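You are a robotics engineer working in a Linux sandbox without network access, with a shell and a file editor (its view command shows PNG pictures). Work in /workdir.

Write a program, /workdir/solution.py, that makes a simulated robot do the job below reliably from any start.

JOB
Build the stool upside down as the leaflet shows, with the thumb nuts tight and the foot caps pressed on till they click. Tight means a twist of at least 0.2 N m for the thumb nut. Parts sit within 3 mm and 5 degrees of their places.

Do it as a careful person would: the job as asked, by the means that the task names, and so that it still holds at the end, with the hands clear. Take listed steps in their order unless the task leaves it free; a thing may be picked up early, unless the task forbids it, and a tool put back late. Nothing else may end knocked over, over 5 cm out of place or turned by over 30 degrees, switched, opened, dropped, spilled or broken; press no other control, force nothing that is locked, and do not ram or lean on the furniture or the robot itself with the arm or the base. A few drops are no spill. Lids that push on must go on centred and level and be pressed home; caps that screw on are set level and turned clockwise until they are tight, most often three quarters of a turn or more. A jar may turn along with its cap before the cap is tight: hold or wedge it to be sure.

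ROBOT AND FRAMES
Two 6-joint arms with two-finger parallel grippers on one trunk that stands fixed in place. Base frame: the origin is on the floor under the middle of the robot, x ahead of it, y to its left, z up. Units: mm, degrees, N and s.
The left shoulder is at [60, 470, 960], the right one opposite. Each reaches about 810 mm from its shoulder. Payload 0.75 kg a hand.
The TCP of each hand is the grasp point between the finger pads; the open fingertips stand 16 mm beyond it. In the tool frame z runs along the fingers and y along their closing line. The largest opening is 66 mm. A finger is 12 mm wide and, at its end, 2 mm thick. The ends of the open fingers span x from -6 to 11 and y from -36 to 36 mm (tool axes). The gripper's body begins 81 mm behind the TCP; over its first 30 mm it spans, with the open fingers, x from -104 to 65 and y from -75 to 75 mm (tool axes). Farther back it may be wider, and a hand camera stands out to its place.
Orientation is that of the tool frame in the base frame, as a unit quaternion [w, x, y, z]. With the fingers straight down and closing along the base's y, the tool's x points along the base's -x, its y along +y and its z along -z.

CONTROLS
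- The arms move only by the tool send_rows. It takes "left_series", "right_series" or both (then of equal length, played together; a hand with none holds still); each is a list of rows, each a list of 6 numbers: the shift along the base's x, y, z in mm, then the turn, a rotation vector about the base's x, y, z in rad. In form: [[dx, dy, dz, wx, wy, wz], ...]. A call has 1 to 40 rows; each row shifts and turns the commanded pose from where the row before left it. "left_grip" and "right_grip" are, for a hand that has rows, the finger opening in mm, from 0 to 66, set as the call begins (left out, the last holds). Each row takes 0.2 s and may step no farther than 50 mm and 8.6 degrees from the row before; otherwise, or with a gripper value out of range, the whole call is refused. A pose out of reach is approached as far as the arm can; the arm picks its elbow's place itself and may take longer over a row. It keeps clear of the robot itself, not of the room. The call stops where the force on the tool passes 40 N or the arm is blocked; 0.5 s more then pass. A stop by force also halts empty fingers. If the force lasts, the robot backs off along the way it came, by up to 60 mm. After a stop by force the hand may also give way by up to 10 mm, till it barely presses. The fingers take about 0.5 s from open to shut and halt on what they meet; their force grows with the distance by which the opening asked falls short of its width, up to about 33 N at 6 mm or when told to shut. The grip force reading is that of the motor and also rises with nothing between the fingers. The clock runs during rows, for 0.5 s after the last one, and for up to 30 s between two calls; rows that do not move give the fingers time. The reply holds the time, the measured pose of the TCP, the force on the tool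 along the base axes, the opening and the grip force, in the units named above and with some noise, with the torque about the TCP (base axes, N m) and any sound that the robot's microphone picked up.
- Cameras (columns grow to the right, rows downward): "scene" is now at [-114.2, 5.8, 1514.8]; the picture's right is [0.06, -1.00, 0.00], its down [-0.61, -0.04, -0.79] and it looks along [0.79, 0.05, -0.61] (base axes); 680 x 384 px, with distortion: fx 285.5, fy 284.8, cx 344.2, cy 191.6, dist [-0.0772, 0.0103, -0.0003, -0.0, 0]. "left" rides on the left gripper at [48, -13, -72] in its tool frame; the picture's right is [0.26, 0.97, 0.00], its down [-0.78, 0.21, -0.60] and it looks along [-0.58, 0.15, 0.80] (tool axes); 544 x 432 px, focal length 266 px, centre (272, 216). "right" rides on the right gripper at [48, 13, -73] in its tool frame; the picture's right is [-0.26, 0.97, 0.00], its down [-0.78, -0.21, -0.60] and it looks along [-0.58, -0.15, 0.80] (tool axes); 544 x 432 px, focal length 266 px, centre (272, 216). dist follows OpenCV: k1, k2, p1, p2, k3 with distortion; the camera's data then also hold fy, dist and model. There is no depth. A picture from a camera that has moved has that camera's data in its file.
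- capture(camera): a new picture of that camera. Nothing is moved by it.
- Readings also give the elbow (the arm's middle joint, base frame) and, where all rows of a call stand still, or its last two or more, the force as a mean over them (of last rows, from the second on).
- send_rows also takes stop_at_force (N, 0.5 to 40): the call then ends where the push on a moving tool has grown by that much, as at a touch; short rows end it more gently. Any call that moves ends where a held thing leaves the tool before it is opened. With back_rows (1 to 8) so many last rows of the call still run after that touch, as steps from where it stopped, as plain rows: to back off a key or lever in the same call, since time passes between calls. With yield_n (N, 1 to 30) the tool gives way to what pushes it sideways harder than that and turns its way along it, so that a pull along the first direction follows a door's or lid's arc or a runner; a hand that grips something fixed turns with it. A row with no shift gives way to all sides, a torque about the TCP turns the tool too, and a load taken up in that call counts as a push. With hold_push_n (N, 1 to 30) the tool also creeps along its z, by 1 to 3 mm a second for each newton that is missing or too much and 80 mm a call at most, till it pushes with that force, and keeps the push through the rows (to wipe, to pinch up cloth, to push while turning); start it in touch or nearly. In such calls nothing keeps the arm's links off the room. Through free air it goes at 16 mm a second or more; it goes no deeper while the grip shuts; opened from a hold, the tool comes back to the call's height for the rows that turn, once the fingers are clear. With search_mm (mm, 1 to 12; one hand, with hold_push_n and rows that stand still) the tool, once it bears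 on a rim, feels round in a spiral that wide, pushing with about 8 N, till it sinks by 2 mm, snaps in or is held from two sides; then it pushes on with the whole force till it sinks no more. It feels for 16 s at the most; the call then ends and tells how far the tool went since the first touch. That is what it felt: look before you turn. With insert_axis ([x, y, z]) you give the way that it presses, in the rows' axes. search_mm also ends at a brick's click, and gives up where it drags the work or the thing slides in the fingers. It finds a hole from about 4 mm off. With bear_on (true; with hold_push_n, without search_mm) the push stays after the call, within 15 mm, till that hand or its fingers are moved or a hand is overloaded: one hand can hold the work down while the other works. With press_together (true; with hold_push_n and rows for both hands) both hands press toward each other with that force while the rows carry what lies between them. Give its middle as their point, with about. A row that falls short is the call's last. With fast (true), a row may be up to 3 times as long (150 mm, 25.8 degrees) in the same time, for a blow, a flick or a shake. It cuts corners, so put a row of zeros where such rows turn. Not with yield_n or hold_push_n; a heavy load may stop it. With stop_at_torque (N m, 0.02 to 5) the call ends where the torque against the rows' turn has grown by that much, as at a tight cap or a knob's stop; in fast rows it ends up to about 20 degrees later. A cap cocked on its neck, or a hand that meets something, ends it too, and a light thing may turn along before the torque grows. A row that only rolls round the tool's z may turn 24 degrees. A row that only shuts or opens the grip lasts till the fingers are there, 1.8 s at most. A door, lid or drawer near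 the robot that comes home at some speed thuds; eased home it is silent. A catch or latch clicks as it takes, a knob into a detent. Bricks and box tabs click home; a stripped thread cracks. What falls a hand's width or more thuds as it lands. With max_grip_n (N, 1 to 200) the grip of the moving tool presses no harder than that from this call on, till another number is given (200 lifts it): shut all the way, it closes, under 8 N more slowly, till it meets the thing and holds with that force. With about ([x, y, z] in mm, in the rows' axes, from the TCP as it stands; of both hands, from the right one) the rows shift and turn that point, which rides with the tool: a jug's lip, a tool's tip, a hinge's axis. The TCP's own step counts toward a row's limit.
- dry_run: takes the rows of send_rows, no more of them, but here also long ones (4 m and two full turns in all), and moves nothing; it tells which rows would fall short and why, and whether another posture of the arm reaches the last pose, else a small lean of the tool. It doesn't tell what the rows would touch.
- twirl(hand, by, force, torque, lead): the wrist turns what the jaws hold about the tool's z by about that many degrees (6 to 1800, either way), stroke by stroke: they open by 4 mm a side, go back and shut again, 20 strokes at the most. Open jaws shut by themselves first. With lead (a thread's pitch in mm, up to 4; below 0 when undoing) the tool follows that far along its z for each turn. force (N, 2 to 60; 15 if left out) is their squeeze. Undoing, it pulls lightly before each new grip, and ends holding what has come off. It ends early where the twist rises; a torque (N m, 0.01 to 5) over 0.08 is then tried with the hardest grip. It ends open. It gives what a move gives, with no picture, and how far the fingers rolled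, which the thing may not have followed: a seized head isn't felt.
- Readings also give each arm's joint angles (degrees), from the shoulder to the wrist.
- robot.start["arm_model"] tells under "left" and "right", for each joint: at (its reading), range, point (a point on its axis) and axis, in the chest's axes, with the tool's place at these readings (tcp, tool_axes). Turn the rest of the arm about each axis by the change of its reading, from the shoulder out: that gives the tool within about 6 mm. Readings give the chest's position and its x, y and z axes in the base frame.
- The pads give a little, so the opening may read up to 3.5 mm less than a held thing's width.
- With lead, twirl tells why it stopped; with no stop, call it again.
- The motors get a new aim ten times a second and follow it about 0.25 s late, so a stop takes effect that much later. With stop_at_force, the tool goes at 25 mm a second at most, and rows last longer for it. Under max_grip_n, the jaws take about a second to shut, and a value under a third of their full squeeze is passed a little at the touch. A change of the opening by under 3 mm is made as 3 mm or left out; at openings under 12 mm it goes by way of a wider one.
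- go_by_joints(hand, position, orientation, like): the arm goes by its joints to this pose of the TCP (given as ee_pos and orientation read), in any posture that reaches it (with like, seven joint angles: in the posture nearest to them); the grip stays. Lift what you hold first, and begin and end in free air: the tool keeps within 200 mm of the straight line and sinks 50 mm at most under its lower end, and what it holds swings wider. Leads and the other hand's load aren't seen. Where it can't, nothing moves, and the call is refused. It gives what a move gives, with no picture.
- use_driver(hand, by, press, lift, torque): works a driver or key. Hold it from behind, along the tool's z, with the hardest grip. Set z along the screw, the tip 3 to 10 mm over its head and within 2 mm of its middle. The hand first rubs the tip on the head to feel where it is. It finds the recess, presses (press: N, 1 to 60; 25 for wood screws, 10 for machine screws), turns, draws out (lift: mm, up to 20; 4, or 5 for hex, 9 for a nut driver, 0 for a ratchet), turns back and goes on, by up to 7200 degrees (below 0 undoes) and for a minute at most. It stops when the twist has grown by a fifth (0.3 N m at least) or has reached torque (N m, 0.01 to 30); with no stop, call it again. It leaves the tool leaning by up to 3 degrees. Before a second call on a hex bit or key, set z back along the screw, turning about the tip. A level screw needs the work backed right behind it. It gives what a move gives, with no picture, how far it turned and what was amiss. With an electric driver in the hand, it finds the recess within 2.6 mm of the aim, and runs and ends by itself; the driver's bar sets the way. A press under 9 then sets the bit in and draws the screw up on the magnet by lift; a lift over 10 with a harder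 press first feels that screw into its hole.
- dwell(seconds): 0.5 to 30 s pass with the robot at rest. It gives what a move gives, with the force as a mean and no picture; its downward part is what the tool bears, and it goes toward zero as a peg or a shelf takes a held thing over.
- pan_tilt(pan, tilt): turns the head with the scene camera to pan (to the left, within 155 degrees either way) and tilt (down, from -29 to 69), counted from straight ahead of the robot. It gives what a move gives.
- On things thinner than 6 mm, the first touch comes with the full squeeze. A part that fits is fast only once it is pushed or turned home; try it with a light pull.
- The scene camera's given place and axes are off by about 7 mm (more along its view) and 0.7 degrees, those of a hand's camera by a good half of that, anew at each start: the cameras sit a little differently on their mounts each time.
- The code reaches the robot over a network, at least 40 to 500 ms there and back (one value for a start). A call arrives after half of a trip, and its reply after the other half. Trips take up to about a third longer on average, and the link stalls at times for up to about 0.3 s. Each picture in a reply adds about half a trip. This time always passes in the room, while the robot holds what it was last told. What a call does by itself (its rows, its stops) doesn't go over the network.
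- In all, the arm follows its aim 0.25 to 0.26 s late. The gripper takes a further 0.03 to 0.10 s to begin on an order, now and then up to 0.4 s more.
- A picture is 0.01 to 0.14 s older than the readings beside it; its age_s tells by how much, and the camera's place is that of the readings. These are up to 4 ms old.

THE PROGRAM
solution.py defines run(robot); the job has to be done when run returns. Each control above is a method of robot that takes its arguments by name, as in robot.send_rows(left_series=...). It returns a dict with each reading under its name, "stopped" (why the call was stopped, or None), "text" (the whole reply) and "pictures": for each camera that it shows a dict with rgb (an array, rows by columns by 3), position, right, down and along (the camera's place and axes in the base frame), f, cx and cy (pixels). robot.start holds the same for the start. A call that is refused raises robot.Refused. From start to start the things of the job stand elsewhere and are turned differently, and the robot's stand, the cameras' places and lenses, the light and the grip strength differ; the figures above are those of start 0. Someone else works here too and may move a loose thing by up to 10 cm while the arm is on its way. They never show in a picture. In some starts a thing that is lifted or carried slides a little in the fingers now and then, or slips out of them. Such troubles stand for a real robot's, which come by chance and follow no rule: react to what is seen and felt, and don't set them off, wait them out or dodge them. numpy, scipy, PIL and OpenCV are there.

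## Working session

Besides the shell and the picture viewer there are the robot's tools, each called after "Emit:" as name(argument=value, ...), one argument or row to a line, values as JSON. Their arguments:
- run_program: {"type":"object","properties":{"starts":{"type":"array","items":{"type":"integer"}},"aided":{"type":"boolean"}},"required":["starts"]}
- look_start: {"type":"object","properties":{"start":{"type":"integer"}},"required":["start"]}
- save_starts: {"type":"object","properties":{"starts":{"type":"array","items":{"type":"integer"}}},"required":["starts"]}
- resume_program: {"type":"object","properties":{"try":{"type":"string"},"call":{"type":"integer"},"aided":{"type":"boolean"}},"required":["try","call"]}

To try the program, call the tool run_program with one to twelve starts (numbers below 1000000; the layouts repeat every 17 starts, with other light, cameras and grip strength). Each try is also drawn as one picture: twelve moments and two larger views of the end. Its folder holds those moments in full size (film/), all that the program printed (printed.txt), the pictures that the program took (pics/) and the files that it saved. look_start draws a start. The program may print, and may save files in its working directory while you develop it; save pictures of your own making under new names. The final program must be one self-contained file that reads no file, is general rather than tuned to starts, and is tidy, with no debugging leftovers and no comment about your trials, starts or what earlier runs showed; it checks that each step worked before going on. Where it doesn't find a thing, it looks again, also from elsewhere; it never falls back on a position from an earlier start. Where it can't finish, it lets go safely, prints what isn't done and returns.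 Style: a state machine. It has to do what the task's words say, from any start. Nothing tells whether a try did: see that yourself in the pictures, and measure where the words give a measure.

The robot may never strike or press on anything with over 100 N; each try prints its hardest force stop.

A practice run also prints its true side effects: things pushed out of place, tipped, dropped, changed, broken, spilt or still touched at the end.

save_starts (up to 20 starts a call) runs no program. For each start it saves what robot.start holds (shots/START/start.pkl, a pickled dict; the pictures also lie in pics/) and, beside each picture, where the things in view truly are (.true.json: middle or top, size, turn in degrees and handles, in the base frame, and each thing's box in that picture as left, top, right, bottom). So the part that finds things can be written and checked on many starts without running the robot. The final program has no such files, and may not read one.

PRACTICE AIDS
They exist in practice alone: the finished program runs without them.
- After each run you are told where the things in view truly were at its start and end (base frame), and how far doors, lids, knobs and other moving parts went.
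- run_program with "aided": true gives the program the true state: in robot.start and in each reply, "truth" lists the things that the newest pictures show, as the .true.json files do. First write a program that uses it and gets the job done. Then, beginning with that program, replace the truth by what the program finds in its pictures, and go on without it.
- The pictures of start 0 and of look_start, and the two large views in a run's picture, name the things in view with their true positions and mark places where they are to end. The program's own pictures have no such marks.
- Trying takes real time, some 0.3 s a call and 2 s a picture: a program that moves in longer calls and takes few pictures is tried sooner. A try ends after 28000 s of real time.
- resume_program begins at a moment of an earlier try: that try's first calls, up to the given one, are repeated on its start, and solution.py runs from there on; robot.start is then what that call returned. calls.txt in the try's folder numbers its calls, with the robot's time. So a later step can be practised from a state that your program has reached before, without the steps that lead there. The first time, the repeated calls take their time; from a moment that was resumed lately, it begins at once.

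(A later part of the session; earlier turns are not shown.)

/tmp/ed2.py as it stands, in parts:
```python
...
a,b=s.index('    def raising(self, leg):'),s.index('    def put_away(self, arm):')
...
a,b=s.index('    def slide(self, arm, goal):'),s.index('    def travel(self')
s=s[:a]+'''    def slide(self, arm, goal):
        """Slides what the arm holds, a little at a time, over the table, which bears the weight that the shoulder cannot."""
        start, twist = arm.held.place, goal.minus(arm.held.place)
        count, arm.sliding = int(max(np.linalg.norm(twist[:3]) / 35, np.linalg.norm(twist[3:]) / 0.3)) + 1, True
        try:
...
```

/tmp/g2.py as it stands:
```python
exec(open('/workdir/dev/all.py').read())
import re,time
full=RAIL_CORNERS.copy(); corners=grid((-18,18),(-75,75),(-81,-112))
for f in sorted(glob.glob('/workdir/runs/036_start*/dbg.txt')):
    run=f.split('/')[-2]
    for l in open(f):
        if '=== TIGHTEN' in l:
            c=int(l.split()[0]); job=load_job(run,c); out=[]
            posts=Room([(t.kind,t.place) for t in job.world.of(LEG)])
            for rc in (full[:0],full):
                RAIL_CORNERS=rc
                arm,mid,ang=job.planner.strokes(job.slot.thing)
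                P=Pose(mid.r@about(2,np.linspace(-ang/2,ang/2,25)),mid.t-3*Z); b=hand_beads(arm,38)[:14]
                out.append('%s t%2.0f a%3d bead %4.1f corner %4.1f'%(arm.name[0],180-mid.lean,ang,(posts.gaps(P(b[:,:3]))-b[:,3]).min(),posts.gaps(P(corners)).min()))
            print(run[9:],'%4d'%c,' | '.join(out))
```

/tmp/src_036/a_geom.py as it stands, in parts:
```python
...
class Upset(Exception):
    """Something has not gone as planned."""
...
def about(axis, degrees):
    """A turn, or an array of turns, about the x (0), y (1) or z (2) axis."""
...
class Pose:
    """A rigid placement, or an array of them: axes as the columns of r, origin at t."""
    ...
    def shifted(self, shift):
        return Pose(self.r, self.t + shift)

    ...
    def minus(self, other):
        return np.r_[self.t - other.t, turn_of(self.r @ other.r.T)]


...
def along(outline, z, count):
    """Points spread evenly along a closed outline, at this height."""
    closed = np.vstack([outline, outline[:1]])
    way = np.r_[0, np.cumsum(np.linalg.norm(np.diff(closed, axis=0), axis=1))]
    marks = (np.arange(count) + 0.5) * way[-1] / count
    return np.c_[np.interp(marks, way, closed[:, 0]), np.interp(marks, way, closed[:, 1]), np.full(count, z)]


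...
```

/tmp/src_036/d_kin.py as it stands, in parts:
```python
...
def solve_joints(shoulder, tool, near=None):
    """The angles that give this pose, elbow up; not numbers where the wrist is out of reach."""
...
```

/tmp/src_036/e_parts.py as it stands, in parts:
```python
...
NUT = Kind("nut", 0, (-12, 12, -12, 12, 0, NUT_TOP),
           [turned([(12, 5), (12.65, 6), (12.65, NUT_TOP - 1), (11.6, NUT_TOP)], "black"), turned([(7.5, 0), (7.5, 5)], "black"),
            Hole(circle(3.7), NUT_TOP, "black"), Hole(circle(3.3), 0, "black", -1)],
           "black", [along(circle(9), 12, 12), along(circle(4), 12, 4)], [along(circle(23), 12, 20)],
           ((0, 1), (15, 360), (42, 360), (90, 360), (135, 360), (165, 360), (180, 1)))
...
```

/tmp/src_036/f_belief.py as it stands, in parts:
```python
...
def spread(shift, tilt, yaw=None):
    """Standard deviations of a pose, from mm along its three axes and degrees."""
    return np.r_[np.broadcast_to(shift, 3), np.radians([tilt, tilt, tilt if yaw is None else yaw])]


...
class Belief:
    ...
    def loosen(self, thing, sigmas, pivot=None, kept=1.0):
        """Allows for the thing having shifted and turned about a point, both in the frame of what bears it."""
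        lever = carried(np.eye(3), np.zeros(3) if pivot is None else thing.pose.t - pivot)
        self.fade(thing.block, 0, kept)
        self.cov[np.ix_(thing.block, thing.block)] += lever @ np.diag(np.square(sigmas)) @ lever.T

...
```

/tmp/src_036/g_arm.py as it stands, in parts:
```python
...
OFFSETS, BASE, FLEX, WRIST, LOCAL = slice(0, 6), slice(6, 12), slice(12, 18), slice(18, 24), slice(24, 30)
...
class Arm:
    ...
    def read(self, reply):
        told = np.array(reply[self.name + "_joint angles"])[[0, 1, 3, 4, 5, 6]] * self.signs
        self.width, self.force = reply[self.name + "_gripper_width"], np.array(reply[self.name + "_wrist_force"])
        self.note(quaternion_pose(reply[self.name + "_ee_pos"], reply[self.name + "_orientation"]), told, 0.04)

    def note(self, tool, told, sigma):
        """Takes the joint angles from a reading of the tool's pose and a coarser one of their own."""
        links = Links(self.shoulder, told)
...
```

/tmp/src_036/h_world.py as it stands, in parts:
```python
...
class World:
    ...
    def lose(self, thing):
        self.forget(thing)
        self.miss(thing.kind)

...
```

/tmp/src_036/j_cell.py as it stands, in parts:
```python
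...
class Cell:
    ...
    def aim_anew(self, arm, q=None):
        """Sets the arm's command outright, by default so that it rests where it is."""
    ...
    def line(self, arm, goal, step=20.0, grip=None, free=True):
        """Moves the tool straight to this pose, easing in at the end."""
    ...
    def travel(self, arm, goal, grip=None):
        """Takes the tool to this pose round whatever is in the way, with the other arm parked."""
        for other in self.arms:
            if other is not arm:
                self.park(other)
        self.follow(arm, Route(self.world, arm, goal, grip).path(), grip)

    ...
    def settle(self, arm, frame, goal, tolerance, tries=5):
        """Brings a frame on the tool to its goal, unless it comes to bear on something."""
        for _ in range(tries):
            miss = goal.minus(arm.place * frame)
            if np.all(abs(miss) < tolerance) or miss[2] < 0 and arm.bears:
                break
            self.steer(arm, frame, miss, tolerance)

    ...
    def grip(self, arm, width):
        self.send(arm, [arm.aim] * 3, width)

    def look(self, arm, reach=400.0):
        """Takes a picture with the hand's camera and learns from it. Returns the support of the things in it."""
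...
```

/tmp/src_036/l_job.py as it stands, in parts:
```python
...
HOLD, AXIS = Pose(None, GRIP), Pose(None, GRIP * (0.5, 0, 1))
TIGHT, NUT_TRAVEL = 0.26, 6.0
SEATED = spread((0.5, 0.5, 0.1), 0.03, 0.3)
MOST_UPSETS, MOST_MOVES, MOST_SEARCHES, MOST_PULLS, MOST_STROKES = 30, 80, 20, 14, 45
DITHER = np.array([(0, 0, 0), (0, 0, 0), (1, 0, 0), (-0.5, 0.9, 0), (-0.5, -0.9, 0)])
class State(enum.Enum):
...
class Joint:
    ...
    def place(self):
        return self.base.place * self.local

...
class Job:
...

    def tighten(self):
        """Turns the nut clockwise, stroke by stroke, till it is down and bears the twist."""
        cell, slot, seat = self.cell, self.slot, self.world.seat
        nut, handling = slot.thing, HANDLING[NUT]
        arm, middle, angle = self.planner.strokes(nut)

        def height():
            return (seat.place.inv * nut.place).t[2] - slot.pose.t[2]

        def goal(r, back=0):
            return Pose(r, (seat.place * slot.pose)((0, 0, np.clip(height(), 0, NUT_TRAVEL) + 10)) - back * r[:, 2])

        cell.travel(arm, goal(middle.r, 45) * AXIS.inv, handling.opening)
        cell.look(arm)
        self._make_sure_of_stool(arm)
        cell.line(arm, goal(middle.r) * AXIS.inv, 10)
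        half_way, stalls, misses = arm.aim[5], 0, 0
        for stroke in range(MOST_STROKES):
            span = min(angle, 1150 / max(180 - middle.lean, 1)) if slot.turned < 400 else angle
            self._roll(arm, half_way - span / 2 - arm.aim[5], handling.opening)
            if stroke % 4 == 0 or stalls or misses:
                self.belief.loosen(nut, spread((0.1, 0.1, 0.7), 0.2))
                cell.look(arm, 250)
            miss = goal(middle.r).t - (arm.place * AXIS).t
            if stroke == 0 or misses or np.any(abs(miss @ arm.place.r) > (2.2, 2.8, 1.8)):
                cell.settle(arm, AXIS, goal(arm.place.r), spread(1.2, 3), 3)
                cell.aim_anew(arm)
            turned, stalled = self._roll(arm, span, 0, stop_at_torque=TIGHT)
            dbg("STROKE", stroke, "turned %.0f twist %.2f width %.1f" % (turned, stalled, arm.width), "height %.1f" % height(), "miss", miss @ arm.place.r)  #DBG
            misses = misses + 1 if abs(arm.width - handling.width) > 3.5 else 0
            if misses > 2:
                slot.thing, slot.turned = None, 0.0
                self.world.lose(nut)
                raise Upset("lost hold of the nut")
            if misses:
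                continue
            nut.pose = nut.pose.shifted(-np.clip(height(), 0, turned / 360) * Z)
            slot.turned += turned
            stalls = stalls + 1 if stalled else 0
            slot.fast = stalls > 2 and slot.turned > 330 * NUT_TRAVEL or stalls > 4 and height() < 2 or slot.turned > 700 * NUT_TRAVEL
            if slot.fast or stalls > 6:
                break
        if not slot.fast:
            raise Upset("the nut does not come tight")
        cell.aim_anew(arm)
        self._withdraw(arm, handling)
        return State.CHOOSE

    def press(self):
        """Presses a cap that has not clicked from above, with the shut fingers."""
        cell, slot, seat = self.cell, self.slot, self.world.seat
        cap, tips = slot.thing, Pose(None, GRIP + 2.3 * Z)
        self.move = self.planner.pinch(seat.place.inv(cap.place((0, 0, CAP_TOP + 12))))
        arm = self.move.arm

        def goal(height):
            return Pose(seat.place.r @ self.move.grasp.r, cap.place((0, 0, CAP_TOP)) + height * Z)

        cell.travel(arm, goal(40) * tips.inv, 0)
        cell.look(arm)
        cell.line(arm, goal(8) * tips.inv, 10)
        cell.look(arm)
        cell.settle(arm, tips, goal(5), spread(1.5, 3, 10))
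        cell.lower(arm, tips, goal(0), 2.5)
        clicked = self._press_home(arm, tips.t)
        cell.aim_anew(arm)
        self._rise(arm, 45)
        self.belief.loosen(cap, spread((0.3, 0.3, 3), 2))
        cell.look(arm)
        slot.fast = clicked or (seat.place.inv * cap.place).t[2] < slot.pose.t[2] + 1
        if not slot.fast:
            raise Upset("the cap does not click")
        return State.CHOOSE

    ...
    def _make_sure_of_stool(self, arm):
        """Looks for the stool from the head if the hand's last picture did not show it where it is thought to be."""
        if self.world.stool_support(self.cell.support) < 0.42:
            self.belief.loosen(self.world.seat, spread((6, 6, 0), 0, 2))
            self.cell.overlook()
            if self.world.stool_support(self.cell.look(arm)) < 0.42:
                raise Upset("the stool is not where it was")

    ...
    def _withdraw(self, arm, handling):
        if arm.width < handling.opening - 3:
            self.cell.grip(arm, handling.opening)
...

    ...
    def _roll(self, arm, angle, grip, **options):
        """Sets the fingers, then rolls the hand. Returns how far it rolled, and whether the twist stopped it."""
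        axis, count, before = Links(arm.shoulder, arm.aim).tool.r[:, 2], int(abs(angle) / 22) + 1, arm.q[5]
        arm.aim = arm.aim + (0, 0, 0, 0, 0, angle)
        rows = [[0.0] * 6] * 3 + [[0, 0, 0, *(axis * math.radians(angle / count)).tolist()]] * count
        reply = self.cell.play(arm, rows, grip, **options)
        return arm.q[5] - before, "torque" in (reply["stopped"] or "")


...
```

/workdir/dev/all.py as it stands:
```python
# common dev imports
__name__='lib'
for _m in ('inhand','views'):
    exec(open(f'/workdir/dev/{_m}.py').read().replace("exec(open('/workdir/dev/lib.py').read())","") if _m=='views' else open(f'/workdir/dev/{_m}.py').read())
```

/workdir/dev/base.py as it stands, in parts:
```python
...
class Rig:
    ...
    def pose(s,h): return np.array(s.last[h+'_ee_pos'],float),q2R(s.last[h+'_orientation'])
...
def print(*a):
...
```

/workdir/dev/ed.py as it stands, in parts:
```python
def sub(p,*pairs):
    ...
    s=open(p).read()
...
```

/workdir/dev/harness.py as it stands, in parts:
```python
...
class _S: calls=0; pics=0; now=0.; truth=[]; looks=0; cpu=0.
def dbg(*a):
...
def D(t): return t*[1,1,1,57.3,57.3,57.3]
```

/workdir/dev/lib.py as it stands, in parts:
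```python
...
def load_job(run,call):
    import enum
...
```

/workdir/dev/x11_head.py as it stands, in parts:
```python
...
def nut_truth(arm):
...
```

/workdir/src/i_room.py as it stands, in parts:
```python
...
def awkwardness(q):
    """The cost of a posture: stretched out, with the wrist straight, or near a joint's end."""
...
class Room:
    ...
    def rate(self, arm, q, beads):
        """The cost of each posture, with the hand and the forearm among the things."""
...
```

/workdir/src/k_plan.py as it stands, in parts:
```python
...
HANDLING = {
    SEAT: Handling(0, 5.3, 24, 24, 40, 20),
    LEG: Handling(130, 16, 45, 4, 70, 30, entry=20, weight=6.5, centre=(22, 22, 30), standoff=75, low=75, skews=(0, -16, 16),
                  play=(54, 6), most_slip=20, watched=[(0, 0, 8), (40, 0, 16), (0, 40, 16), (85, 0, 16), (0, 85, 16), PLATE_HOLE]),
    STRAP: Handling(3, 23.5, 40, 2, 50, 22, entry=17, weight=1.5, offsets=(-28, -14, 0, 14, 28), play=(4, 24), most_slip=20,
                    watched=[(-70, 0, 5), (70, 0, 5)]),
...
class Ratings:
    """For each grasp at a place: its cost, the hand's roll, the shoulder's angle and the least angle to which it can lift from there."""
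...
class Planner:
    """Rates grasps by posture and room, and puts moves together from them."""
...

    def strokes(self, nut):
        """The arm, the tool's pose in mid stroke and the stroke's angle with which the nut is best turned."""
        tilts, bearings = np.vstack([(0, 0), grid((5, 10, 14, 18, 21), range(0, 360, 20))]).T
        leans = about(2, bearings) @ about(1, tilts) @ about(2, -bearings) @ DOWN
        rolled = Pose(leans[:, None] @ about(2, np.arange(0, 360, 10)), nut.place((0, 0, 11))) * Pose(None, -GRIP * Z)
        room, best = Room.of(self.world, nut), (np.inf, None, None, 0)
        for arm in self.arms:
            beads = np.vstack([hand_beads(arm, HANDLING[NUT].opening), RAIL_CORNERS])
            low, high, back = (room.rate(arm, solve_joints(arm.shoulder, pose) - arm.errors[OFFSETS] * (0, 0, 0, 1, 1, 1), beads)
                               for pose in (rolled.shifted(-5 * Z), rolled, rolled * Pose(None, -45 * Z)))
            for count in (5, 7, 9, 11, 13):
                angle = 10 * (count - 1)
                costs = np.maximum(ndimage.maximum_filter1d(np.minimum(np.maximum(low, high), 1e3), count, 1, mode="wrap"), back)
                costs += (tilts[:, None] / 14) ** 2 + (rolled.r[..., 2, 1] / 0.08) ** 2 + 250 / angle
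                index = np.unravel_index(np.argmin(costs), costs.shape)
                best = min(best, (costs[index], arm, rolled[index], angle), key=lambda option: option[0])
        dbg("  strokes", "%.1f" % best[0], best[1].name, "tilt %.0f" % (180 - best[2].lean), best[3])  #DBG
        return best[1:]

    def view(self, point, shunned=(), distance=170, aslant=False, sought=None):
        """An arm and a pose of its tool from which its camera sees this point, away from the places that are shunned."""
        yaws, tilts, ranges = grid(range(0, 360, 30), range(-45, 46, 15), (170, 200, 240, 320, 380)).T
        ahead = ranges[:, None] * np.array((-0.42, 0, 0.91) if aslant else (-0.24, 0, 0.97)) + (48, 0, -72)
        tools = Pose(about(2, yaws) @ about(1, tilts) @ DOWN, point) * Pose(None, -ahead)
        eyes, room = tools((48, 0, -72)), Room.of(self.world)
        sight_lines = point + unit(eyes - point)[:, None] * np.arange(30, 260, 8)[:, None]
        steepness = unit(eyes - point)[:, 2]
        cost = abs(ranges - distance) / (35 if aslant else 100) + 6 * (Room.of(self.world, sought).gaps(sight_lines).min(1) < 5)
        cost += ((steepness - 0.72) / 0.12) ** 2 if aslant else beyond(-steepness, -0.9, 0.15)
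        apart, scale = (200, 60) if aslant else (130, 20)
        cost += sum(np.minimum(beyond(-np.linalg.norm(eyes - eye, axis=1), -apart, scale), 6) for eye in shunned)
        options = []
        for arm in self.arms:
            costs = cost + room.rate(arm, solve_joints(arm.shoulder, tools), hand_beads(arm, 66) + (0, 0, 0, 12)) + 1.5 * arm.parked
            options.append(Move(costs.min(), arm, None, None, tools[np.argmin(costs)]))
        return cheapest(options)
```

```bash
cd /workdir; grep -n "\.rate(\|OFFSETS\|awkwardness(" src/*.py | cut -c1-210; sed -n 1,19p src/g_arm.py; sed -n 66,99p src/g_arm.py
```

```text
src/g_arm.py:11:OFFSETS, BASE, FLEX, WRIST, LOCAL = slice(0, 6), slice(6, 12), slice(12, 18), slice(18, 24), slice(24, 30)
src/g_arm.py:74:        return Links(self.shoulder, q + self.errors[OFFSETS] + self.errors[FLEX] * loads), loads
src/g_arm.py:90:        offsets, goal = self.errors[OFFSETS], tool
src/i_room.py:39:def awkwardness(q):
src/i_room.py:81:        cost = awkwardness(q)
src/i_room.py:101:        start, goal = arm.q + arm.errors[OFFSETS], arm.joints_for(tool, None) + arm.errors[OFFSETS]
src/i_room.py:116:        self.q = np.array(arm.within_strength(path - arm.errors[OFFSETS])) + arm.errors[OFFSETS]
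src/i_room.py:128:        found = found[awkwardness(found) < 12 + awkwardness(q)]
src/i_room.py:153:        readings = q - self.arm.errors[OFFSETS]
src/i_room.py:154:        danger = beyond(-gaps, -30, 10) + 8 * beyond(-gaps, -10, 3) + 0.2 * awkwardness(readings) + 100 * past_ends(readings, 6)
src/i_room.py:169:        return list(np.transpose([np.interp(marks, times, angles) for angles in self.q.T]) - self.arm.errors[OFFSETS])
src/k_plan.py:118:        q = np.stack([solve_joints(arm.shoulder, pose) for pose in poses]) - arm.errors[OFFSETS] * (0, 0, 0, 1, 1, 1)
src/k_plan.py:119:        cost = cost + (awkwardness(q) if room is None else room.rate(arm, q, hand_beads(arm, handling.opening))).max(0)
src/k_plan.py:281:            q = np.stack([solve_joints(arm.shoulder, pose) for pose in poses]) - arm.errors[OFFSETS] * (0, 0, 0, 1, 1, 1)
src/k_plan.py:282:            costs = Room.of(self.world).rate(arm, q, hand_beads(arm, HANDLING[LEG].opening)).max(0) + self._shunning(takes)
src/k_plan.py:302:        costs = room.rate(arm, q, hand_beads(arm, HANDLING[thing.kind].opening))
src/k_plan.py:305:        costs += 100 * (arm.pinned(arm.q) & (q[:, 1] < arm.q[1] + arm.errors[OFFSETS][1] - 1))
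src/k_plan.py:383:            low, high, back = (room.rate(arm, solve_joints(arm.shoulder, pose) - arm.errors[OFFSETS] * (0, 0, 0, 1, 1, 1), beads)
src/k_plan.py:408:            costs = cost + room.rate(arm, solve_joints(arm.shoulder, tools), hand_beads(arm, 66) + (0, 0, 0, 12)) + 1.5 * arm.parked


# ---------------------------------------------------------------- an arm with its hand and camera

GRIP = np.array([3.0, 0.0, 14.0])
FINGER_EDGES = [((8.13, 2.34, 16), (17.41, 22.43, -30), 0.5, 16), ((8, 0, 16.3), (-1, 0, 16.3), 0.85, 6),
                ((-1.79, 0, 16), (-25.75, 6.71, -50), 0.95, 20)]
FINGER_HULLS = [np.array([(8.2, 0, 16.3), (-1.9, 0, 16.3), (8.2, 2.3, 16.3), (-1.9, 2.3, 16.3), (-30, 7.9, -62), (-19, 34, -62),
                          (17.4, 22.4, -30), (21, 3.8, -21), (20, 8, -62), (20, 34, -62)]),
                np.array([(x, y, z) for x, z in ((20, -38), (26, -41), (30, -46), (32, -52), (29, -66), (0, -66)) for y in (7, 25)])]
OFFSETS, BASE, FLEX, WRIST, LOCAL = slice(0, 6), slice(6, 12), slice(12, 18), slice(18, 24), slice(24, 30)
LOCAL_SPREAD = spread(0.6, 0.12)
ERROR_SPREAD = np.r_[(1.8, 1.2, 1.2, 4, 3, 5), spread(2.5, 0.2, 0.01), (0, 0.15, 0.3, 1.5, 1.5, 0), spread(0.8, 0.2), LOCAL_SPREAD]
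USUAL_LOADS = np.array([0, 6.5, 3.4, 0, 0.15, 0])
STIFFNESS = np.array([1.7, 3.0, 4.5, 1.0, 1.5, 0.5])
MOST_LAG = 6.3
SHIFT_GRID = np.array(list(itertools.product(range(-4, 5), repeat=3)))



    def correct(self, change):
        if np.any(change) or np.isscalar(change):
            self.errors += change
            self.place = self.true_pose(self.q)

    def true_links(self, q):
        loads = Links(self.shoulder, q).loads() - USUAL_LOADS
        return Links(self.shoulder, q + self.errors[OFFSETS] + self.errors[FLEX] * loads), loads

    def true_pose(self, q):
        base = Pose(None, self.shoulder).nudged(self.errors[BASE]) * Pose(None, -self.shoulder)
        return (base * self.true_links(q)[0].tool * Pose().nudged(self.errors[WRIST])).nudged(self.errors[LOCAL])

    def rates(self, point, size):
        links, loads = self.true_links(self.q)
        joints, lever = links.rates(point), point - self.place.t
        rates = np.zeros((6, size))
        rates[:, self.block] = np.c_[joints, carried(np.eye(3), point - self.shoulder), joints * loads,
                                     carried(self.place.r, lever), carried(np.eye(3), lever)]
        return rates

    def joints_for(self, tool, near):
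        """The readings at which the tool truly has this pose."""
        offsets, goal = self.errors[OFFSETS], tool
        for _ in range(3):
            near = solve_joints(self.shoulder, goal, None if near is None else near + offsets) - offsets
            if past_ends(near, 0):
                raise NoWay("out of reach")
            goal = goal.nudged(tool.minus(self.true_pose(near)))
        return near

    # the camera
```

```bash
cd /workdir; cat > /tmp/g3.py <<'E'
exec(open('/workdir/dev/all.py').read())
for f in sorted(glob.glob('/workdir/runs/036_start*/dbg.txt')):
    run=f.split('/')[-2]
    c=[int(l.split()[0]) for l in open(f) if '=== TIGHTEN' in l][0]; job=load_job(run,c)
    print(run,*(a.errors[OFFSETS].round(1) for a in job.arms))
E
python3 /tmp/g3.py; sed -n 96,135p src/k_plan.py; sed -n 274,308p src/k_plan.py
```

```text
036_start238 [-0.1 -0.3  0.4 -1.   0.9 -1.2] [ 1.   0.1  0.3 -2.7  1.1  1.4]
036_start242 [-0.9  0.3 -0.4  3.5  2.7  0.3] [-1.5  0.3  0.   5.3  1.4 -0.1]
036_start244 [ 0.9 -0.  -0.6 -4.3 -0.6  2.6] [-1.6 -0.2 -0.9  3.4  2.5 -0.8]
036_start245 [-1.2 -0.   0.1  4.3 -1.6  1.5] [ 1.  -0.  -0.1 -2.7  0.2 -0.5]
036_start248 [-1.3  0.  -0.3  3.4  0.2  2.4] [ 0.1  0.5  0.3 -1.2  0.5 -2.1]
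036_start250 [-0.   0.  -0.  -0.1  0.1  0.8] [ 0.2  0.1 -0.2 -0.8  0.2 -1.5]
036_start251 [-0.1  0.7 -0.6 -0.5 -0.4 -2.6] [ 0.4  0.2 -0.  -2.1 -0.   2.1]
036_start252 [-0.   0.2 -0.3 -0.3  0.4 -1.4] [-1.3  0.3 -0.4  3.2 -0.4  0.7]
036_start253 [ 1.  -0.1 -0.1 -3.5 -1.6  0.5] [-1.6  0.2 -0.5  4.1  1.4 -0.6]
        """The cost of each grasp wherever the thing is: how near the hand comes to it, and how little the camera sees of it."""
        handling = HANDLING[kind]
        cost = 0.15 * (handling.offsets / 14) ** 2 + beyond(-handling.tilts, 10, 45) + np.zeros((len(handling.yaws), 1))
        if kind is LEG:
            beads = hand_beads(arm, handling.opening)
            cost += Room([(kind, Pose())]).crowding(handling.grasps(beads[:, :3]), beads[:, 3])
        if len(handling.watched):
            picture = Picture(data)
            arm.mask_fingers(picture, handling.width)
            cost += 2.5 * (1 - picture.shows(picture.project(arm.place(handling.grasps.inv(handling.watched)))).mean(-1))
        return cost

    def ratings(self, arm, kind, place, room=None, flat=False):
        """The cost of each grasp on a thing at this place, or at each of these places."""
        handling = HANDLING[kind]
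        tools = Pose(place.r[..., None, None, :, :], place.t[..., None, None, :]) * handling.grasps
        lean = 180 - tools.lean
        cost = self.handicaps[arm, kind] + (lean / handling.ease) ** 2 + (flat and kind is WASHER) * beyond(lean, 15, 5)
        cost = cost + self._shunning(tools)
        rise = 4 + (kind is WASHER) * 5 * np.sin(np.radians(lean))[..., None]
        poses = tools.shifted(rise * Z), tools.shifted((handling.entry + 28) * Z), tools * Pose(None, -handling.standoff * Z)
        poses += (poses[0] * Pose(about(2, FIRST_TURN)),) * (kind is NUT)
        q = np.stack([solve_joints(arm.shoulder, pose) for pose in poses]) - arm.errors[OFFSETS] * (0, 0, 0, 1, 1, 1)
        cost = cost + (awkwardness(q) if room is None else room.rate(arm, q, hand_beads(arm, handling.opening))).max(0)
        pinned = Links(arm.shoulder, q[0]).burden(handling.weight, place(handling.centre)[..., None, None, :]) > arm.strength - 0.15
        return Ratings(cost + 0.5 * pinned, q[0, ..., 5], q[:2, ..., 1].min(0), np.where(pinned, q[0, ..., 1] + 1.5, -np.inf))

    def _shunning(self, tools):
        """The cost of poses like those in which something went wrong."""
        return 2.5 * sum((np.linalg.norm(tools.t - tool.t, axis=-1) < 15) * (np.linalg.norm(tools.r - tool.r, axis=(-2, -1)) < 0.5)
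                         for tool in self.shunned)

    def _move(self, arm, thing, goal, first, second, slides=False):
        handling, costs = HANDLING[thing.kind], first.then(second, thing.kind, slides)
        i, j, style = np.unravel_index(np.argmin(costs), costs.shape)
        cost = min(costs[i, j, style], 1e3) + np.linalg.norm(goal.t - thing.place.t) / 400
        turned = handling.yaws[j] - handling.yaws[i]
        move = Move(cost, arm, thing, handling.grasps[i, style], goal * Pose(about(2, turned)), turned)
        move.slides = slides
        return move
        yaws, tilts, rolls, heights = grid((-90, 90), range(-45, 46, 5), (-15, 0, 15), (105, 130, 150)).T
        r = about(2, heading(np.cross(place.r[:, 2], Z)) + yaws) @ about(0, rolls) @ about(1, tilts) @ DOWN
        hanging = place.levelled(70 * Z)
        hanging = hanging.shifted((self.world.table.place.t[2] + STUD_TOP + 15 - hanging.t[2]) * Z)
        takes, ends = (Pose(r, pose(heights[:, None] * Z)) * Pose(None, -GRIP) for pose in (place, hanging))
        for arm in self.arms:
            poses = takes.shifted(4 * Z), takes * Pose(None, -HANDLING[LEG].standoff * Z), ends
            q = np.stack([solve_joints(arm.shoulder, pose) for pose in poses]) - arm.errors[OFFSETS] * (0, 0, 0, 1, 1, 1)
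            costs = Room.of(self.world).rate(arm, q, hand_beads(arm, HANDLING[LEG].opening)).max(0) + self._shunning(takes)
            costs += (tilts / 30) ** 2 + (rolls / 8) ** 2 + ((heights - 130) / 25) ** 2
            options.append(Move(min(costs.min(), 1e3), arm, leg, place.inv * takes[np.argmin(costs)], hanging))
        move = cheapest(options)
        move.tips = True
        return move

    def put_away(self, arm):
        """The move that leaves what the arm holds on a free spot, if possible right below, and upright if it nearly is."""
        world, thing, room = self.world, arm.held, Room.of(self.world)
        spots, (x, y, _) = self._spots(thing), thing.place.t
        below = Pose.flat(x, y, world.table.place.t[2] + world.ground(thing.kind, thing.place.t), thing.place.yaw)
        if not thing.kind.period:
            spots = spots * Pose(about(2, below.yaw - world.seat.place.yaw))
        if room.gaps(below(footprint(thing.kind, 0))).min() > 3.5 and world.inside_table(below(thing.kind.middle)) > thing.kind.radius:
            spots = Pose(np.vstack([spots.r, [below.r]]), np.vstack([spots.t, below.t]))
        tips = thing.kind.small and thing.place.lean > 30
        stance = Pose(below.r.T @ thing.place.r) if tips else Pose()
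        goals = spots * stance.shifted(-stance(thing.kind.hull)[:, 2].min() * Z)
        q = solve_joints(arm.shoulder, goals.shifted(7 * Z) * thing.pose.inv)
        costs = room.rate(arm, q, hand_beads(arm, HANDLING[thing.kind].opening))
        costs += np.minimum(self.ratings(arm, thing.kind, spots, None, True).cost.min((-2, -1)), 20) / 2
        costs += np.linalg.norm(spots.t - below.t, axis=1) ** 0.5 + abs(wrap(spots.yaw - below.yaw)) / 30
        costs += 100 * (arm.pinned(arm.q) & (q[:, 1] < arm.q[1] + arm.errors[OFFSETS][1] - 1))
        for _ in range(8):
            best = np.argmin(costs)
            with contextlib.suppress(NoWay):
```

```bash
cd /workdir; cp -r src /tmp/src_pre039; python3 - <<'E'
exec(open('/workdir/dev/ed.py').read())
sub('g_arm',("    def joints_for(self, tool, near):",'''    def as_read(self, q):
        """True joint angles with the wrist's as they will be read, since its range goes by the readings."""
        return q - self.errors[OFFSETS] * (0, 0, 0, 1, 1, 1)

    def joints_for(self, tool, near):'''))
sub('i_room',("        cost = awkwardness(q)\n        fair","        cost = awkwardness(arm.as_read(q))\n        fair"))
sub('k_plan',("""        q = np.stack([solve_joints(arm.shoulder, pose) for pose in poses]) - arm.errors[OFFSETS] * (0, 0, 0, 1, 1, 1)
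        cost = cost + (awkwardness(q) if room is None""","""        q = np.stack([solve_joints(arm.shoulder, pose) for pose in poses])
        cost = cost + (awkwardness(arm.as_read(q)) if room is None"""),
("return Ratings(cost + 0.5 * pinned, q[0, ..., 5], q[:2","return Ratings(cost + 0.5 * pinned, arm.as_read(q[0])[..., 5], q[:2"),
("""            q = np.stack([solve_joints(arm.shoulder, pose) for pose in poses]) - arm.errors[OFFSETS] * (0, 0, 0, 1, 1, 1)
""","""            q = np.stack([solve_joints(arm.shoulder, pose) for pose in poses])
"""),
("room.rate(arm, solve_joints(arm.shoulder, pose) - arm.errors[OFFSETS] * (0, 0, 0, 1, 1, 1), beads)","room.rate(arm, solve_joints(arm.shoulder, pose), beads)"))
E
sed -n 116,123p src/k_plan.py | cut -c1-170; sed -i 's/for rc in (full\[:0\],full)/for rc in (full,)/' /tmp/g2.py; python3 /tmp/g2.py | paste - - 
```

```text
        poses = tools.shifted(rise * Z), tools.shifted((handling.entry + 28) * Z), tools * Pose(None, -handling.standoff * Z)
        poses += (poses[0] * Pose(about(2, FIRST_TURN)),) * (kind is NUT)
        q = np.stack([solve_joints(arm.shoulder, pose) for pose in poses])
        cost = cost + (awkwardness(arm.as_read(q)) if room is None else room.rate(arm, q, hand_beads(arm, handling.opening))).max(0)
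        pinned = Links(arm.shoulder, q[0]).burden(handling.weight, place(handling.centre)[..., None, None, :]) > arm.strength - 0.15
        return Ratings(cost + 0.5 * pinned, arm.as_read(q[0])[..., 5], q[:2, ..., 1].min(0), np.where(pinned, q[0, ..., 1] + 1.5, -np.inf))

    def _shunning(self, tools):
238  686 l t 5 a120 bead  8.6 corner 10.8	238  801 r t 5 a120 bead  7.3 corner  9.7
238  922 r t18 a 80 bead 26.2 corner 26.8	238 1077 l t 5 a120 bead  8.1 corner 10.1
242  533 r t 5 a120 bead  8.3 corner 14.7	242  687 l t 5 a120 bead  9.0 corner  9.3
242  798 r t 5 a120 bead  7.8 corner 12.7	242  937 r t21 a120 bead  8.0 corner 36.2
244  473 r t10 a100 bead 13.4 corner 10.0	244  594 r t 5 a120 bead  7.8 corner 13.1
244  652 r t 5 a120 bead  8.6 corner 14.4	244  735 l t 5 a120 bead  7.8 corner 14.3
244  869 l t 5 a120 bead  7.8 corner 13.7	245  548 r t 5 a120 bead  7.2 corner 12.0
245  664 r t18 a 80 bead 24.6 corner 23.6	245  838 l t 5 a120 bead  7.3 corner 13.7
245 1101 l t14 a120 bead 23.2 corner 19.4	248  566 r t14 a120 bead 23.3 corner 18.5
248  708 r t 5 a120 bead  8.5 corner  9.9	248  824 l t18 a 80 bead 24.8 corner 24.8
248  964 l t 5 a120 bead  8.1 corner 12.3	250  502 r t 5 a120 bead  8.9 corner 14.0
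250  720 l t 5 a120 bead  7.1 corner 14.6	250  854 r t14 a 80 bead 19.5 corner 21.2
250 1052 l t21 a 80 bead 29.3 corner 28.5	250 1345 l t21 a 80 bead 31.0 corner 31.3
251  474 r t 5 a120 bead  8.2 corner 11.7	251  606 r t 5 a120 bead  8.7 corner  9.6
251  711 l t 5 a120 bead  9.1 corner 12.3	251  873 l t18 a 80 bead 25.5 corner 25.0
252  628 r t 5 a120 bead  8.3 corner 14.2	252  745 r t 5 a120 bead  8.0 corner 15.2
252  866 l t 5 a120 bead  8.0 corner 15.9	252  980 l t18 a 80 bead 26.0 corner 28.5
253  499 r t 5 a120 bead  7.9 corner  9.2	253  605 r t 5 a120 bead  8.8 corner 13.1
253  690 l t 5 a120 bead  7.8 corner  9.5	253  826 l t21 a100 bead 29.8 corner 23.5
```

```bash
cd /workdir; grep " X " runs/038_*/dbg.txt | tail -34 | cut -c1-150
```

```text
 520  834.3 X cal 6 j6 -28.1 lag 0.40 T -0.08 g 24 nut 79.0 seat -176.0 w 24.8 F [-0.9 -2.3 -1.4]
 521  835.6 X cal 7 j6 -26.4 lag 0.71 T -0.12 g 24 nut 77.0 seat -176.0 w 24.8 F [ 2.1  1.3 -0.4]
 522  837.0 X cal 8 j6 -24.2 lag 0.50 T -0.08 g 24 nut 75.0 seat -176.0 w 24.8 F [1.7 1.1 0.8]
 523  838.3 X cal 9 j6 -22.0 lag 0.37 T -0.12 g 24 nut 73.0 seat -176.0 w 24.8 F [ 0.3 -1.3  0.8]
 524  839.6 X cal 10 j6 -20.6 lag 0.94 T -0.18 g 23 nut 72.0 seat -176.0 w 24.7 F [ 1.1 -1.1  0.2]
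 525  841.0 X cal 11 j6 -18.5 lag 0.85 T -0.12 g 24 nut 70.0 seat -176.0 w 24.7 F [1.7 0.6 0.1]
 526  842.3 X cal 12 j6 -16.4 lag 0.72 T -0.11 g 24 nut 68.0 seat -176.0 w 24.7 F [0.9 1.  0.7]
 527  843.7 X cal 13 j6 -14.7 lag 1.03 T -0.19 g 24 nut 67.0 seat -176.0 w 24.7 F [ 0.8  0.4 -0.5]
 528  845.0 X cal 14 j6 -12.6 lag 0.96 T -0.14 g 24 nut 67.0 seat -176.0 w 24.6 F [ 1.9 -0.7 -0.2]
 529  846.4 X cal 15 j6 -10.7 lag 1.03 T -0.18 g 25 nut 66.0 seat -176.0 w 24.5 F [ 0.9 -1.4 -0.8]
 530  847.7 X cal 16 j6 -8.7 lag 1.04 T -0.12 g 24 nut 65.0 seat -176.0 w 24.6 F [ 0.  -1.4 -0.4]
 531  849.1 X cal 17 j6 -6.9 lag 1.22 T -0.19 g 24 nut 64.0 seat -176.0 w 24.6 F [ 0.1 -1.4  0. ]
 532  850.4 X cal 18 j6 -4.4 lag 0.77 T -0.11 g 24 nut 63.0 seat -176.0 w 24.6 F [-0.4 -1.6  0. ]
 533  851.8 X cal 19 j6 -2.9 lag 1.22 T -0.21 g 24 nut 62.0 seat -176.0 w 24.6 F [-0.5 -2.2  0.2]
 534  853.1 X cal 20 j6 -0.9 lag 1.26 T -0.25 g 23 nut 60.0 seat -176.0 w 24.6 F [-0.3 -1.2  0.1]
 535  854.4 X cal 21 j6 0.9 lag 1.43 T -0.26 g 24 nut 58.0 seat -176.0 w 24.6 F [ 0.5 -1.4  1.1]
 536  855.8 X cal 22 j6 3.1 lag 1.24 T -0.22 g 23 nut 57.0 seat -176.0 w 24.6 F [ 0.2 -2.   3.3]
 537  857.1 X cal 23 j6 5.0 lag 1.38 T -0.29 g 24 nut 56.0 seat -176.0 w 24.6 F [-0.6 -3.6 -0.7]
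 538  858.5 X cal opened nut 56.0 seat -176.0
 539  861.0 X cal later nut 56.0 seat -176.0
 545  866.6 X back 10 [-1.25  0.25  9.97] nut 56.0 seat -176.0
 546  868.9 X fast turned 103 lag 1.62 False T -0.32 g 24 nut 51.0 seat -176.0 w 25.2 F [ 2.7 -1.6  0.6]
 550  873.2 X back 10 [ 0.62  0.43 10.06] nut 51.0 seat -176.0
 551  875.5 X fast turned 103 lag 1.67 False T -0.33 g 24 nut 51.0 seat -176.0 w 25.1 F [ 1.4 -5.3 -0.2]
 554  878.9 X back 10 [ 0.32 -0.79 10.21] nut 51.0 seat -176.0
 555  881.2 X fast turned 103 lag 1.78 False T -0.30 g 24 nut 50.0 seat -176.0 w 25.1 F [ 2.  -1.1 -0.1]
 558  884.6 X back 10 [ 0.58 -0.7  10.24] nut 50.0 seat -176.0
 559  886.9 X fast turned 103 lag 1.95 False T -0.29 g 24 nut 50.0 seat -176.0 w 25.1 F [ 1.5 -2.  -0.2]
 562  890.3 X back 10 [ 0.02 -1.53 10.87] nut 49.0 seat -176.0
 563  892.6 X fast turned 103 lag 1.87 False T -0.33 g 24 nut 49.0 seat -176.0 w 25.0 F [2.7 1.2 0.7]
 569  899.0 X back 10 [ 0.17 -0.15 10.2 ] nut 49.0 seat -176.0
 570  903.5 X medium turned 104 lag 1.48 False T -0.31 g 24 nut 48.0 seat -176.0 w 25.0 F [ 1.1 -1.2  0.5]
 573  906.9 X back 10 [ 0.69 -1.37 10.4 ] nut 48.0 seat -176.0
 574  911.2 X medium turned 105 lag 0.54 False T 0.02 g 24 nut 44.0 seat -176.0 w 22.2 F [-7.2 -3.9  5.4]
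```

```bash
cd /workdir; python3 - <<'E'
exec(open('/workdir/dev/ed.py').read())
s=open('src/l_job.py').read()
a=s.index("    def tighten(self):"); b=s.index("    def press(self):")
new='''    def tighten(self):
        """Turns the nut clockwise, stroke by stroke, till it has had all its turns and bears the twist. The last strokes
        go on till the fingers slip, since after a stop on torque the wrist rolls back a little and takes the nut along."""
        cell, slot, seat = self.cell, self.slot, self.world.seat
        nut, handling = slot.thing, HANDLING[NUT]
        arm, middle, angle = self.planner.strokes(nut)
        tilt, resisted, misses = max(180 - middle.lean, 1), 0, 0

        def height():
            return np.clip((seat.place.inv * nut.place).t[2] - slot.pose.t[2], 0, NUT_TRAVEL)

        def goal(roll, back=0):
            return Pose(middle.r @ about(2, roll), (seat.place * slot.pose)((0, 0, height() + 10)) - back * middle.r[:, 2])

        cell.travel(arm, goal(0, 45) * AXIS.inv, handling.opening)
        cell.look(arm)
        self._make_sure_of_stool(arm)
        cell.line(arm, goal(0) * AXIS.inv, 10)
        for stroke in range(MOST_STROKES):
            firm = resisted > 1 or slot.turned > MOST_TURNS - 150
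            span = min(angle, 65 if firm else 1150 / tilt if slot.turned < 400 else angle)
            self._roll(arm, (arm.place.inv * goal(-span / 2)).yaw, handling.opening)
            if stroke % 4 == 0 or misses or resisted == 1:
                self.belief.loosen(nut, spread((0.1, 0.1, 0.7), 0.2))
                cell.look(arm, 250)
            miss = goal(-span / 2).minus(arm.place * AXIS)
            if stroke == 0 or misses or np.any(abs(np.r_[miss[:3] @ arm.place.r, miss[3:]]) > spread((2.2, 2.8, 1.8), 2, 4)):
                cell.settle(arm, AXIS, goal(-span / 2), spread(1.2, 1.5, 3), 3)
                cell.aim_anew(arm)
            lean = (arm.place.inv * goal(0)).lean  #DBG
            turned, held_back = self._roll(arm, span, 0, **({} if firm else {"stop_at_torque": TIGHT}))
            dbg("STROKE", stroke, "turned %.0f twist %.2f width %.1f" % (turned, held_back, arm.width), "height %.1f" % height(), "firm" * firm, "T %.2f off %.1f" % (arm.twist, lean), "sum %.0f" % slot.turned, "miss", D(miss), EXTRA(arm))  #DBG
            misses = misses + 1 if abs(arm.width - handling.width) > 3.5 else 0
            if misses > 2:
                slot.thing, slot.turned = None, 0.0
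                self.world.lose(nut)
                raise Upset("lost hold of the nut")
            if misses:
                continue
            nut.pose = nut.pose.shifted(-np.clip(turned / 360, 0, height()) * Z)
            slot.turned += turned * math.cos(math.radians(tilt))
            resisted = resisted + 1 if held_back else 0
            slot.fast = firm and (resisted > 3 and slot.turned > LEAST_TURNS or slot.turned > MOST_TURNS)
            if slot.fast:
                cell.grip(arm, handling.opening)
                cell.aim_anew(arm)
                self._withdraw(arm, handling)
                return State.CHOOSE
        raise Upset("the nut does not come tight")

'''
open('src/l_job.py','w').write(s[:a]+new+s[b:])
sub('l_job',("TIGHT, NUT_TRAVEL = 0.26, 6.0\n","TIGHT, NUT_TRAVEL, THREAD_PITCH = 0.23, 6.0, 1.0\nLEAST_TURNS, MOST_TURNS = 360 * NUT_TRAVEL / THREAD_PITCH * np.array([1.07, 1.5])\n"),
("MOST_STROKES = 30, 80, 20, 14, 45","MOST_STROKES = 30, 80, 20, 14, 70"),
("np.clip(turned / 360, 0, height())","np.clip(THREAD_PITCH * turned / 360, 0, height())"),
("Returns how far it rolled, and whether the twist stopped it.","Returns how far it rolled, and whether it met with the twist of a tight nut."),
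('''return arm.q[5] - before, "torque" in (reply["stopped"] or "")''','''return arm.q[5] - before, "torque" in (reply["stopped"] or "") or arm.twist > TIGHT'''))
sub('g_arm',('''told, 0.04)

''','''told, 0.04)
        self.twist = -np.dot(reply[self.name + "_wrist_torque"], self.place.r[:, 2])

'''))
E
sed -n 26,56p src/g_arm.py; cat dev/build.py | head -50; grep -n "STOP_AT\|PATCH" dev/harness.py
```

```text
    def __init__(self, name, start, belief):
        self.name, self.side, self.belief = name, SIDES[name], belief
        self.shoulder = np.array([60.0, 470.0 * self.side, 960.0])
        self.signs = np.array([-self.side, 1, 1, -self.side, 1, -self.side])
        self.errors = np.zeros(30)
        belief.add(self, ERROR_SPREAD)
        self.q = None
        self.read(start)
        self.aim = self.q.copy()
        self.bias, self.ripple = np.zeros((2, 6))
        self.load, self.load_at, self.strength = 0.0, GRIP, 10.3
        picture = Picture(start["pictures"][name])
        self.cast = picture.cast
        self.given_mount = quaternion_pose(start[name + "_ee_pos"], start[name + "_orientation"]).inv * picture.given
        self.camera = Thing(self.given_mount, self)
        belief.add(self.camera, np.zeros(6))
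        self.held, self.parked, self.sliding = None, False, False

    # readings

    def read(self, reply):
        told = np.array(reply[self.name + "_joint angles"])[[0, 1, 3, 4, 5, 6]] * self.signs
        self.width, self.force = reply[self.name + "_gripper_width"], np.array(reply[self.name + "_wrist_force"])
        self.note(quaternion_pose(reply[self.name + "_ee_pos"], reply[self.name + "_orientation"]), told, 0.04)
        self.twist = -np.dot(reply[self.name + "_wrist_torque"], self.place.r[:, 2])

    def note(self, tool, told, sigma):
        """Takes the joint angles from a reading of the tool's pose and a coarser one of their own."""
        links = Links(self.shoulder, told)
        scale = 1 / spread(0.06, 0.035)
"""python3 dev/build.py final | dev [script.py] : writes solution.py"""
import sys,glob,re
src=''.join(open(f).read() for f in sorted(glob.glob('/workdir/src/[a-z]_*.py')))
if sys.argv[1]=='final':
    src=''.join(l for l in src.splitlines(True) if not l.rstrip().endswith('#DBG'))
else:
    src+=open('/workdir/dev/harness.py').read()
    for f in sys.argv[2:]: src+='\n'+(open(f).read() if f.endswith('.py') else f)
open('/workdir/solution.py','w').write(src); compile(src,'solution.py','exec'); print(len(src.splitlines()),'lines')
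5:RESUME=None; STOP_AT=None
53:    if STOP_AT and STOP_AT(obj): obj.state=State.GIVE_UP; obj.give_up=lambda:State.GIVE_UP
65:    if 'PATCH' in globals(): PATCH(job)
```

```bash
cd /workdir; sed -i 's/^RESUME=None; STOP_AT=None/RESUME=None; STOP_AT=None; EXTRA=lambda arm:""/' dev/harness.py
python3 - <<'E'
import textwrap
h=open('/workdir/dev/x11_head.py').read()
s=open('/workdir/src/k_plan.py').read(); a=s.index("    def strokes(self"); b=s.index("    def view(self")
st=textwrap.dedent(s[a:b]).replace("def strokes","def strokes21").replace("(tilts[:, None] / 14) ** 2","100*(tilts[:,None]<20)")
open('/workdir/dev/x13.py','w').write(st+"\nEXTRA=lambda arm:nut_truth(arm)\n"+h+'''
    def undo(n):
        nonlocal arm
        arm,mid,ang=job.planner.strokes(nut); G=lambda roll,b=0:Pose(mid.r@about(2,roll),(seat.place*slot.pose)((0,0,10.3))-b*mid.r[:,2])
        cell.travel(arm,G(0,45)*AXIS.inv,38); cell.look(arm); cell.line(arm,G(0)*AXIS.inv,10)
        for i in range(n):
            job._roll(arm,(arm.place.inv*G(50)).yaw,38); cell.look(arm,250); cell.settle(arm,AXIS,G(50),spread(1.2,1.5,3),3); cell.aim_anew(arm)
            job._roll(arm,-100,0); dbg('X undo',nut_truth(arm))
        cell.grip(arm,38); cell.aim_anew(arm); job._withdraw(arm,HANDLING[NUT]); slot.fast=False; slot.turned=2160-100*n
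    cell.grip(arm,38); cell.aim_anew(arm); job._withdraw(arm,HANDLING[NUT])
    undo(3); job.tighten(); cell.look(arm); dbg('X end',[t['yaw'] for t in _S.truth if t['name']=='thumb nut'])
    undo(3); old=Planner.strokes; Planner.strokes=strokes21; job.tighten(); dbg('X end',[t['yaw'] for t in _S.truth if t['name']=='thumb nut'])
    job.state=State.DONE; job.finish=lambda:None
''')
E
python3 dev/build.py dev dev/x13.py
```

```text
3116 lines
```

Emit:
resume_program(
  try="036_start250",
  call=555,
  aided=true,
)

```text
start 250: the program crashed; ended at 859 s after 35 calls; force stops 0; side effects: st nut2 is still touched; picture: runs/039_start250/film.png
truly, at the start (base frame, mm): stool seat middle [457.0, -22.0, 761.0], turned -176.0 degrees; tie strap middle [367.0, 287.0, 756.0], turned -73.0 degrees; tie strap middle [419.0, 303.0, 756.0], turned -73.0 degrees; gold stool leg middle [605.0, 429.0, 829.0], turned 39.0 degrees; washer middle [368.0, -268.0, 759.0], turned -77.0 degrees; gold stool leg middle [603.0, 229.0, 829.0], turned 27.0 degrees; washer middle [379.0, -317.0, 759.0], turned -77.0 degrees; gold stool leg middle [508.0, -273.0, 829.0], turned -11.0 degrees; washer middle [390.0, -366.0, 759.0], turned -77.0 degrees; gold stool leg middle [714.0, -404.0, 829.0], turned -57.0 degrees; washer middle [401.0, -414.0, 759.0], turned -77.0 degrees; thumb nut middle [678.0, -294.0, 748.0], turned 78.0 degrees; foot cap middle [320.0, 476.0, 752.0], turned -167.0 degrees; thumb nut middle [262.0, -135.0, 748.0], turned 38.0 degrees; foot cap middle [276.0, 281.0, 752.0], turned -118.0 degrees; thumb nut middle [337.0, -476.0, 748.0], turned 10.0 degrees
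truly, at the end (base frame, mm): stool seat middle [457.0, -22.0, 761.0], turned -176.0 degrees; tie strap middle [463.0, -92.0, 767.0], turned -176.0 degrees; tie strap middle [452.0, 47.0, 767.0], turned -176.0 degrees; gold stool leg middle [367.0, 56.0, 851.0], turned -86.0 degrees; washer middle [522.0, 53.0, 771.0], turned -17.0 degrees; gold stool leg middle [537.0, 68.0, 851.0], turned -176.0 degrees; washer middle [383.0, 43.0, 771.0], turned -119.0 degrees; gold stool leg middle [378.0, -113.0, 851.0], turned 4.0 degrees; gold stool leg middle [547.0, -102.0, 851.0], turned 93.0 degrees; washer middle [532.0, -88.0, 771.0], turned 89.0 degrees; thumb nut middle [678.0, -294.0, 748.0], turned 78.0 degrees; foot cap middle [320.0, 476.0, 752.0], turned -167.0 degrees; thumb nut middle [262.0, -135.0, 748.0], turned 38.0 degrees; foot cap middle [276.0, 281.0, 752.0], turned -118.0 degrees; thumb nut middle [392.0, -97.0, 781.0], turned -132.0 degrees; foot cap middle [489.0, 197.0, 752.0], turned 29.0 degrees
Traceback (most recent call last):
  File "solution.py", line 2992, in run
    if RESUME: return resume(robot)  #DBG
                      ~~~~~~^^^^^^^
  File "solution.py", line 3058, in resume
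    if 'PATCH' in globals(): PATCH(job)
                             ~~~~~^^^^^
  File "solution.py", line 3114, in PATCH
    undo(3); job.tighten(); cell.look(arm); dbg('X end',[t['yaw'] for t in _S.truth if t['name']=='thumb nut'])
             ~~~~~~~~~~~^^
  File "solution.py", line 2707, in tighten
    dbg("STROKE", stroke, "turned %.0f twist %.2f width %.1f" % (turned, held_back, arm.width), "height %.1f" % height(), "firm" * firm, "T %.2f off %.1f" % (arm.twist, lean), "sum %.0f" % slot.turned, "miss", D(miss), EXTRA(arm))  #DBG
                                                                                                                          ~~~~~~~^~~~~~
TypeError: can't multiply sequence by non-int of type 'numpy.bool'
```

```bash
cd /workdir; sed -i 's/"firm" \* firm,/"firm" * int(firm),/' src/l_job.py; python3 dev/build.py dev dev/x13.py
```

```text
3116 lines
```

Emit:
resume_program(
  try="036_start250",
  call=555,
  aided=true,
)

```text
start 250: the program ran to its end; ended at 1062 s after 181 calls; force stops 0; side effects: none; picture: runs/040_start250/film.png
truly, at the start (base frame, mm): stool seat middle [457.0, -22.0, 761.0], turned -176.0 degrees; tie strap middle [367.0, 287.0, 756.0], turned -73.0 degrees; tie strap middle [419.0, 303.0, 756.0], turned -73.0 degrees; gold stool leg middle [605.0, 429.0, 829.0], turned 39.0 degrees; washer middle [368.0, -268.0, 759.0], turned -77.0 degrees; gold stool leg middle [603.0, 229.0, 829.0], turned 27.0 degrees; washer middle [379.0, -317.0, 759.0], turned -77.0 degrees; gold stool leg middle [508.0, -273.0, 829.0], turned -11.0 degrees; washer middle [390.0, -366.0, 759.0], turned -77.0 degrees; gold stool leg middle [714.0, -404.0, 829.0], turned -57.0 degrees; washer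 middle [401.0, -414.0, 759.0], turned -77.0 degrees; thumb nut middle [678.0, -294.0, 748.0], turned 78.0 degrees; foot cap middle [320.0, 476.0, 752.0], turned -167.0 degrees; thumb nut middle [262.0, -135.0, 748.0], turned 38.0 degrees; foot cap middle [276.0, 281.0, 752.0], turned -118.0 degrees; thumb nut middle [337.0, -476.0, 748.0], turned 10.0 degrees
truly, at the end (base frame, mm): stool seat middle [457.0, -22.0, 761.0], turned -176.0 degrees; tie strap middle [463.0, -92.0, 767.0], turned -176.0 degrees; tie strap middle [452.0, 47.0, 767.0], turned -176.0 degrees; gold stool leg middle [367.0, 56.0, 851.0], turned -86.0 degrees; gold stool leg middle [536.0, 67.0, 851.0], turned -176.0 degrees; washer middle [383.0, 43.0, 771.0], turned -119.0 degrees; gold stool leg middle [377.0, -113.0, 851.0], turned 4.0 degrees; gold stool leg middle [547.0, -102.0, 851.0], turned 93.0 degrees; washer middle [532.0, -88.0, 771.0], turned 89.0 degrees; thumb nut middle [678.0, -294.0, 748.0], turned 78.0 degrees; foot cap middle [320.0, 476.0, 752.0], turned -167.0 degrees; thumb nut middle [262.0, -135.0, 748.0], turned 38.0 degrees; foot cap middle [276.0, 281.0, 752.0], turned -118.0 degrees; thumb nut middle [392.0, -97.0, 780.0], turned 55.0 degrees; foot cap middle [489.0, 197.0, 752.0], turned 29.0 degrees; thumb nut middle [279.0, -316.0, 748.0], turned -134.0 degrees
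```

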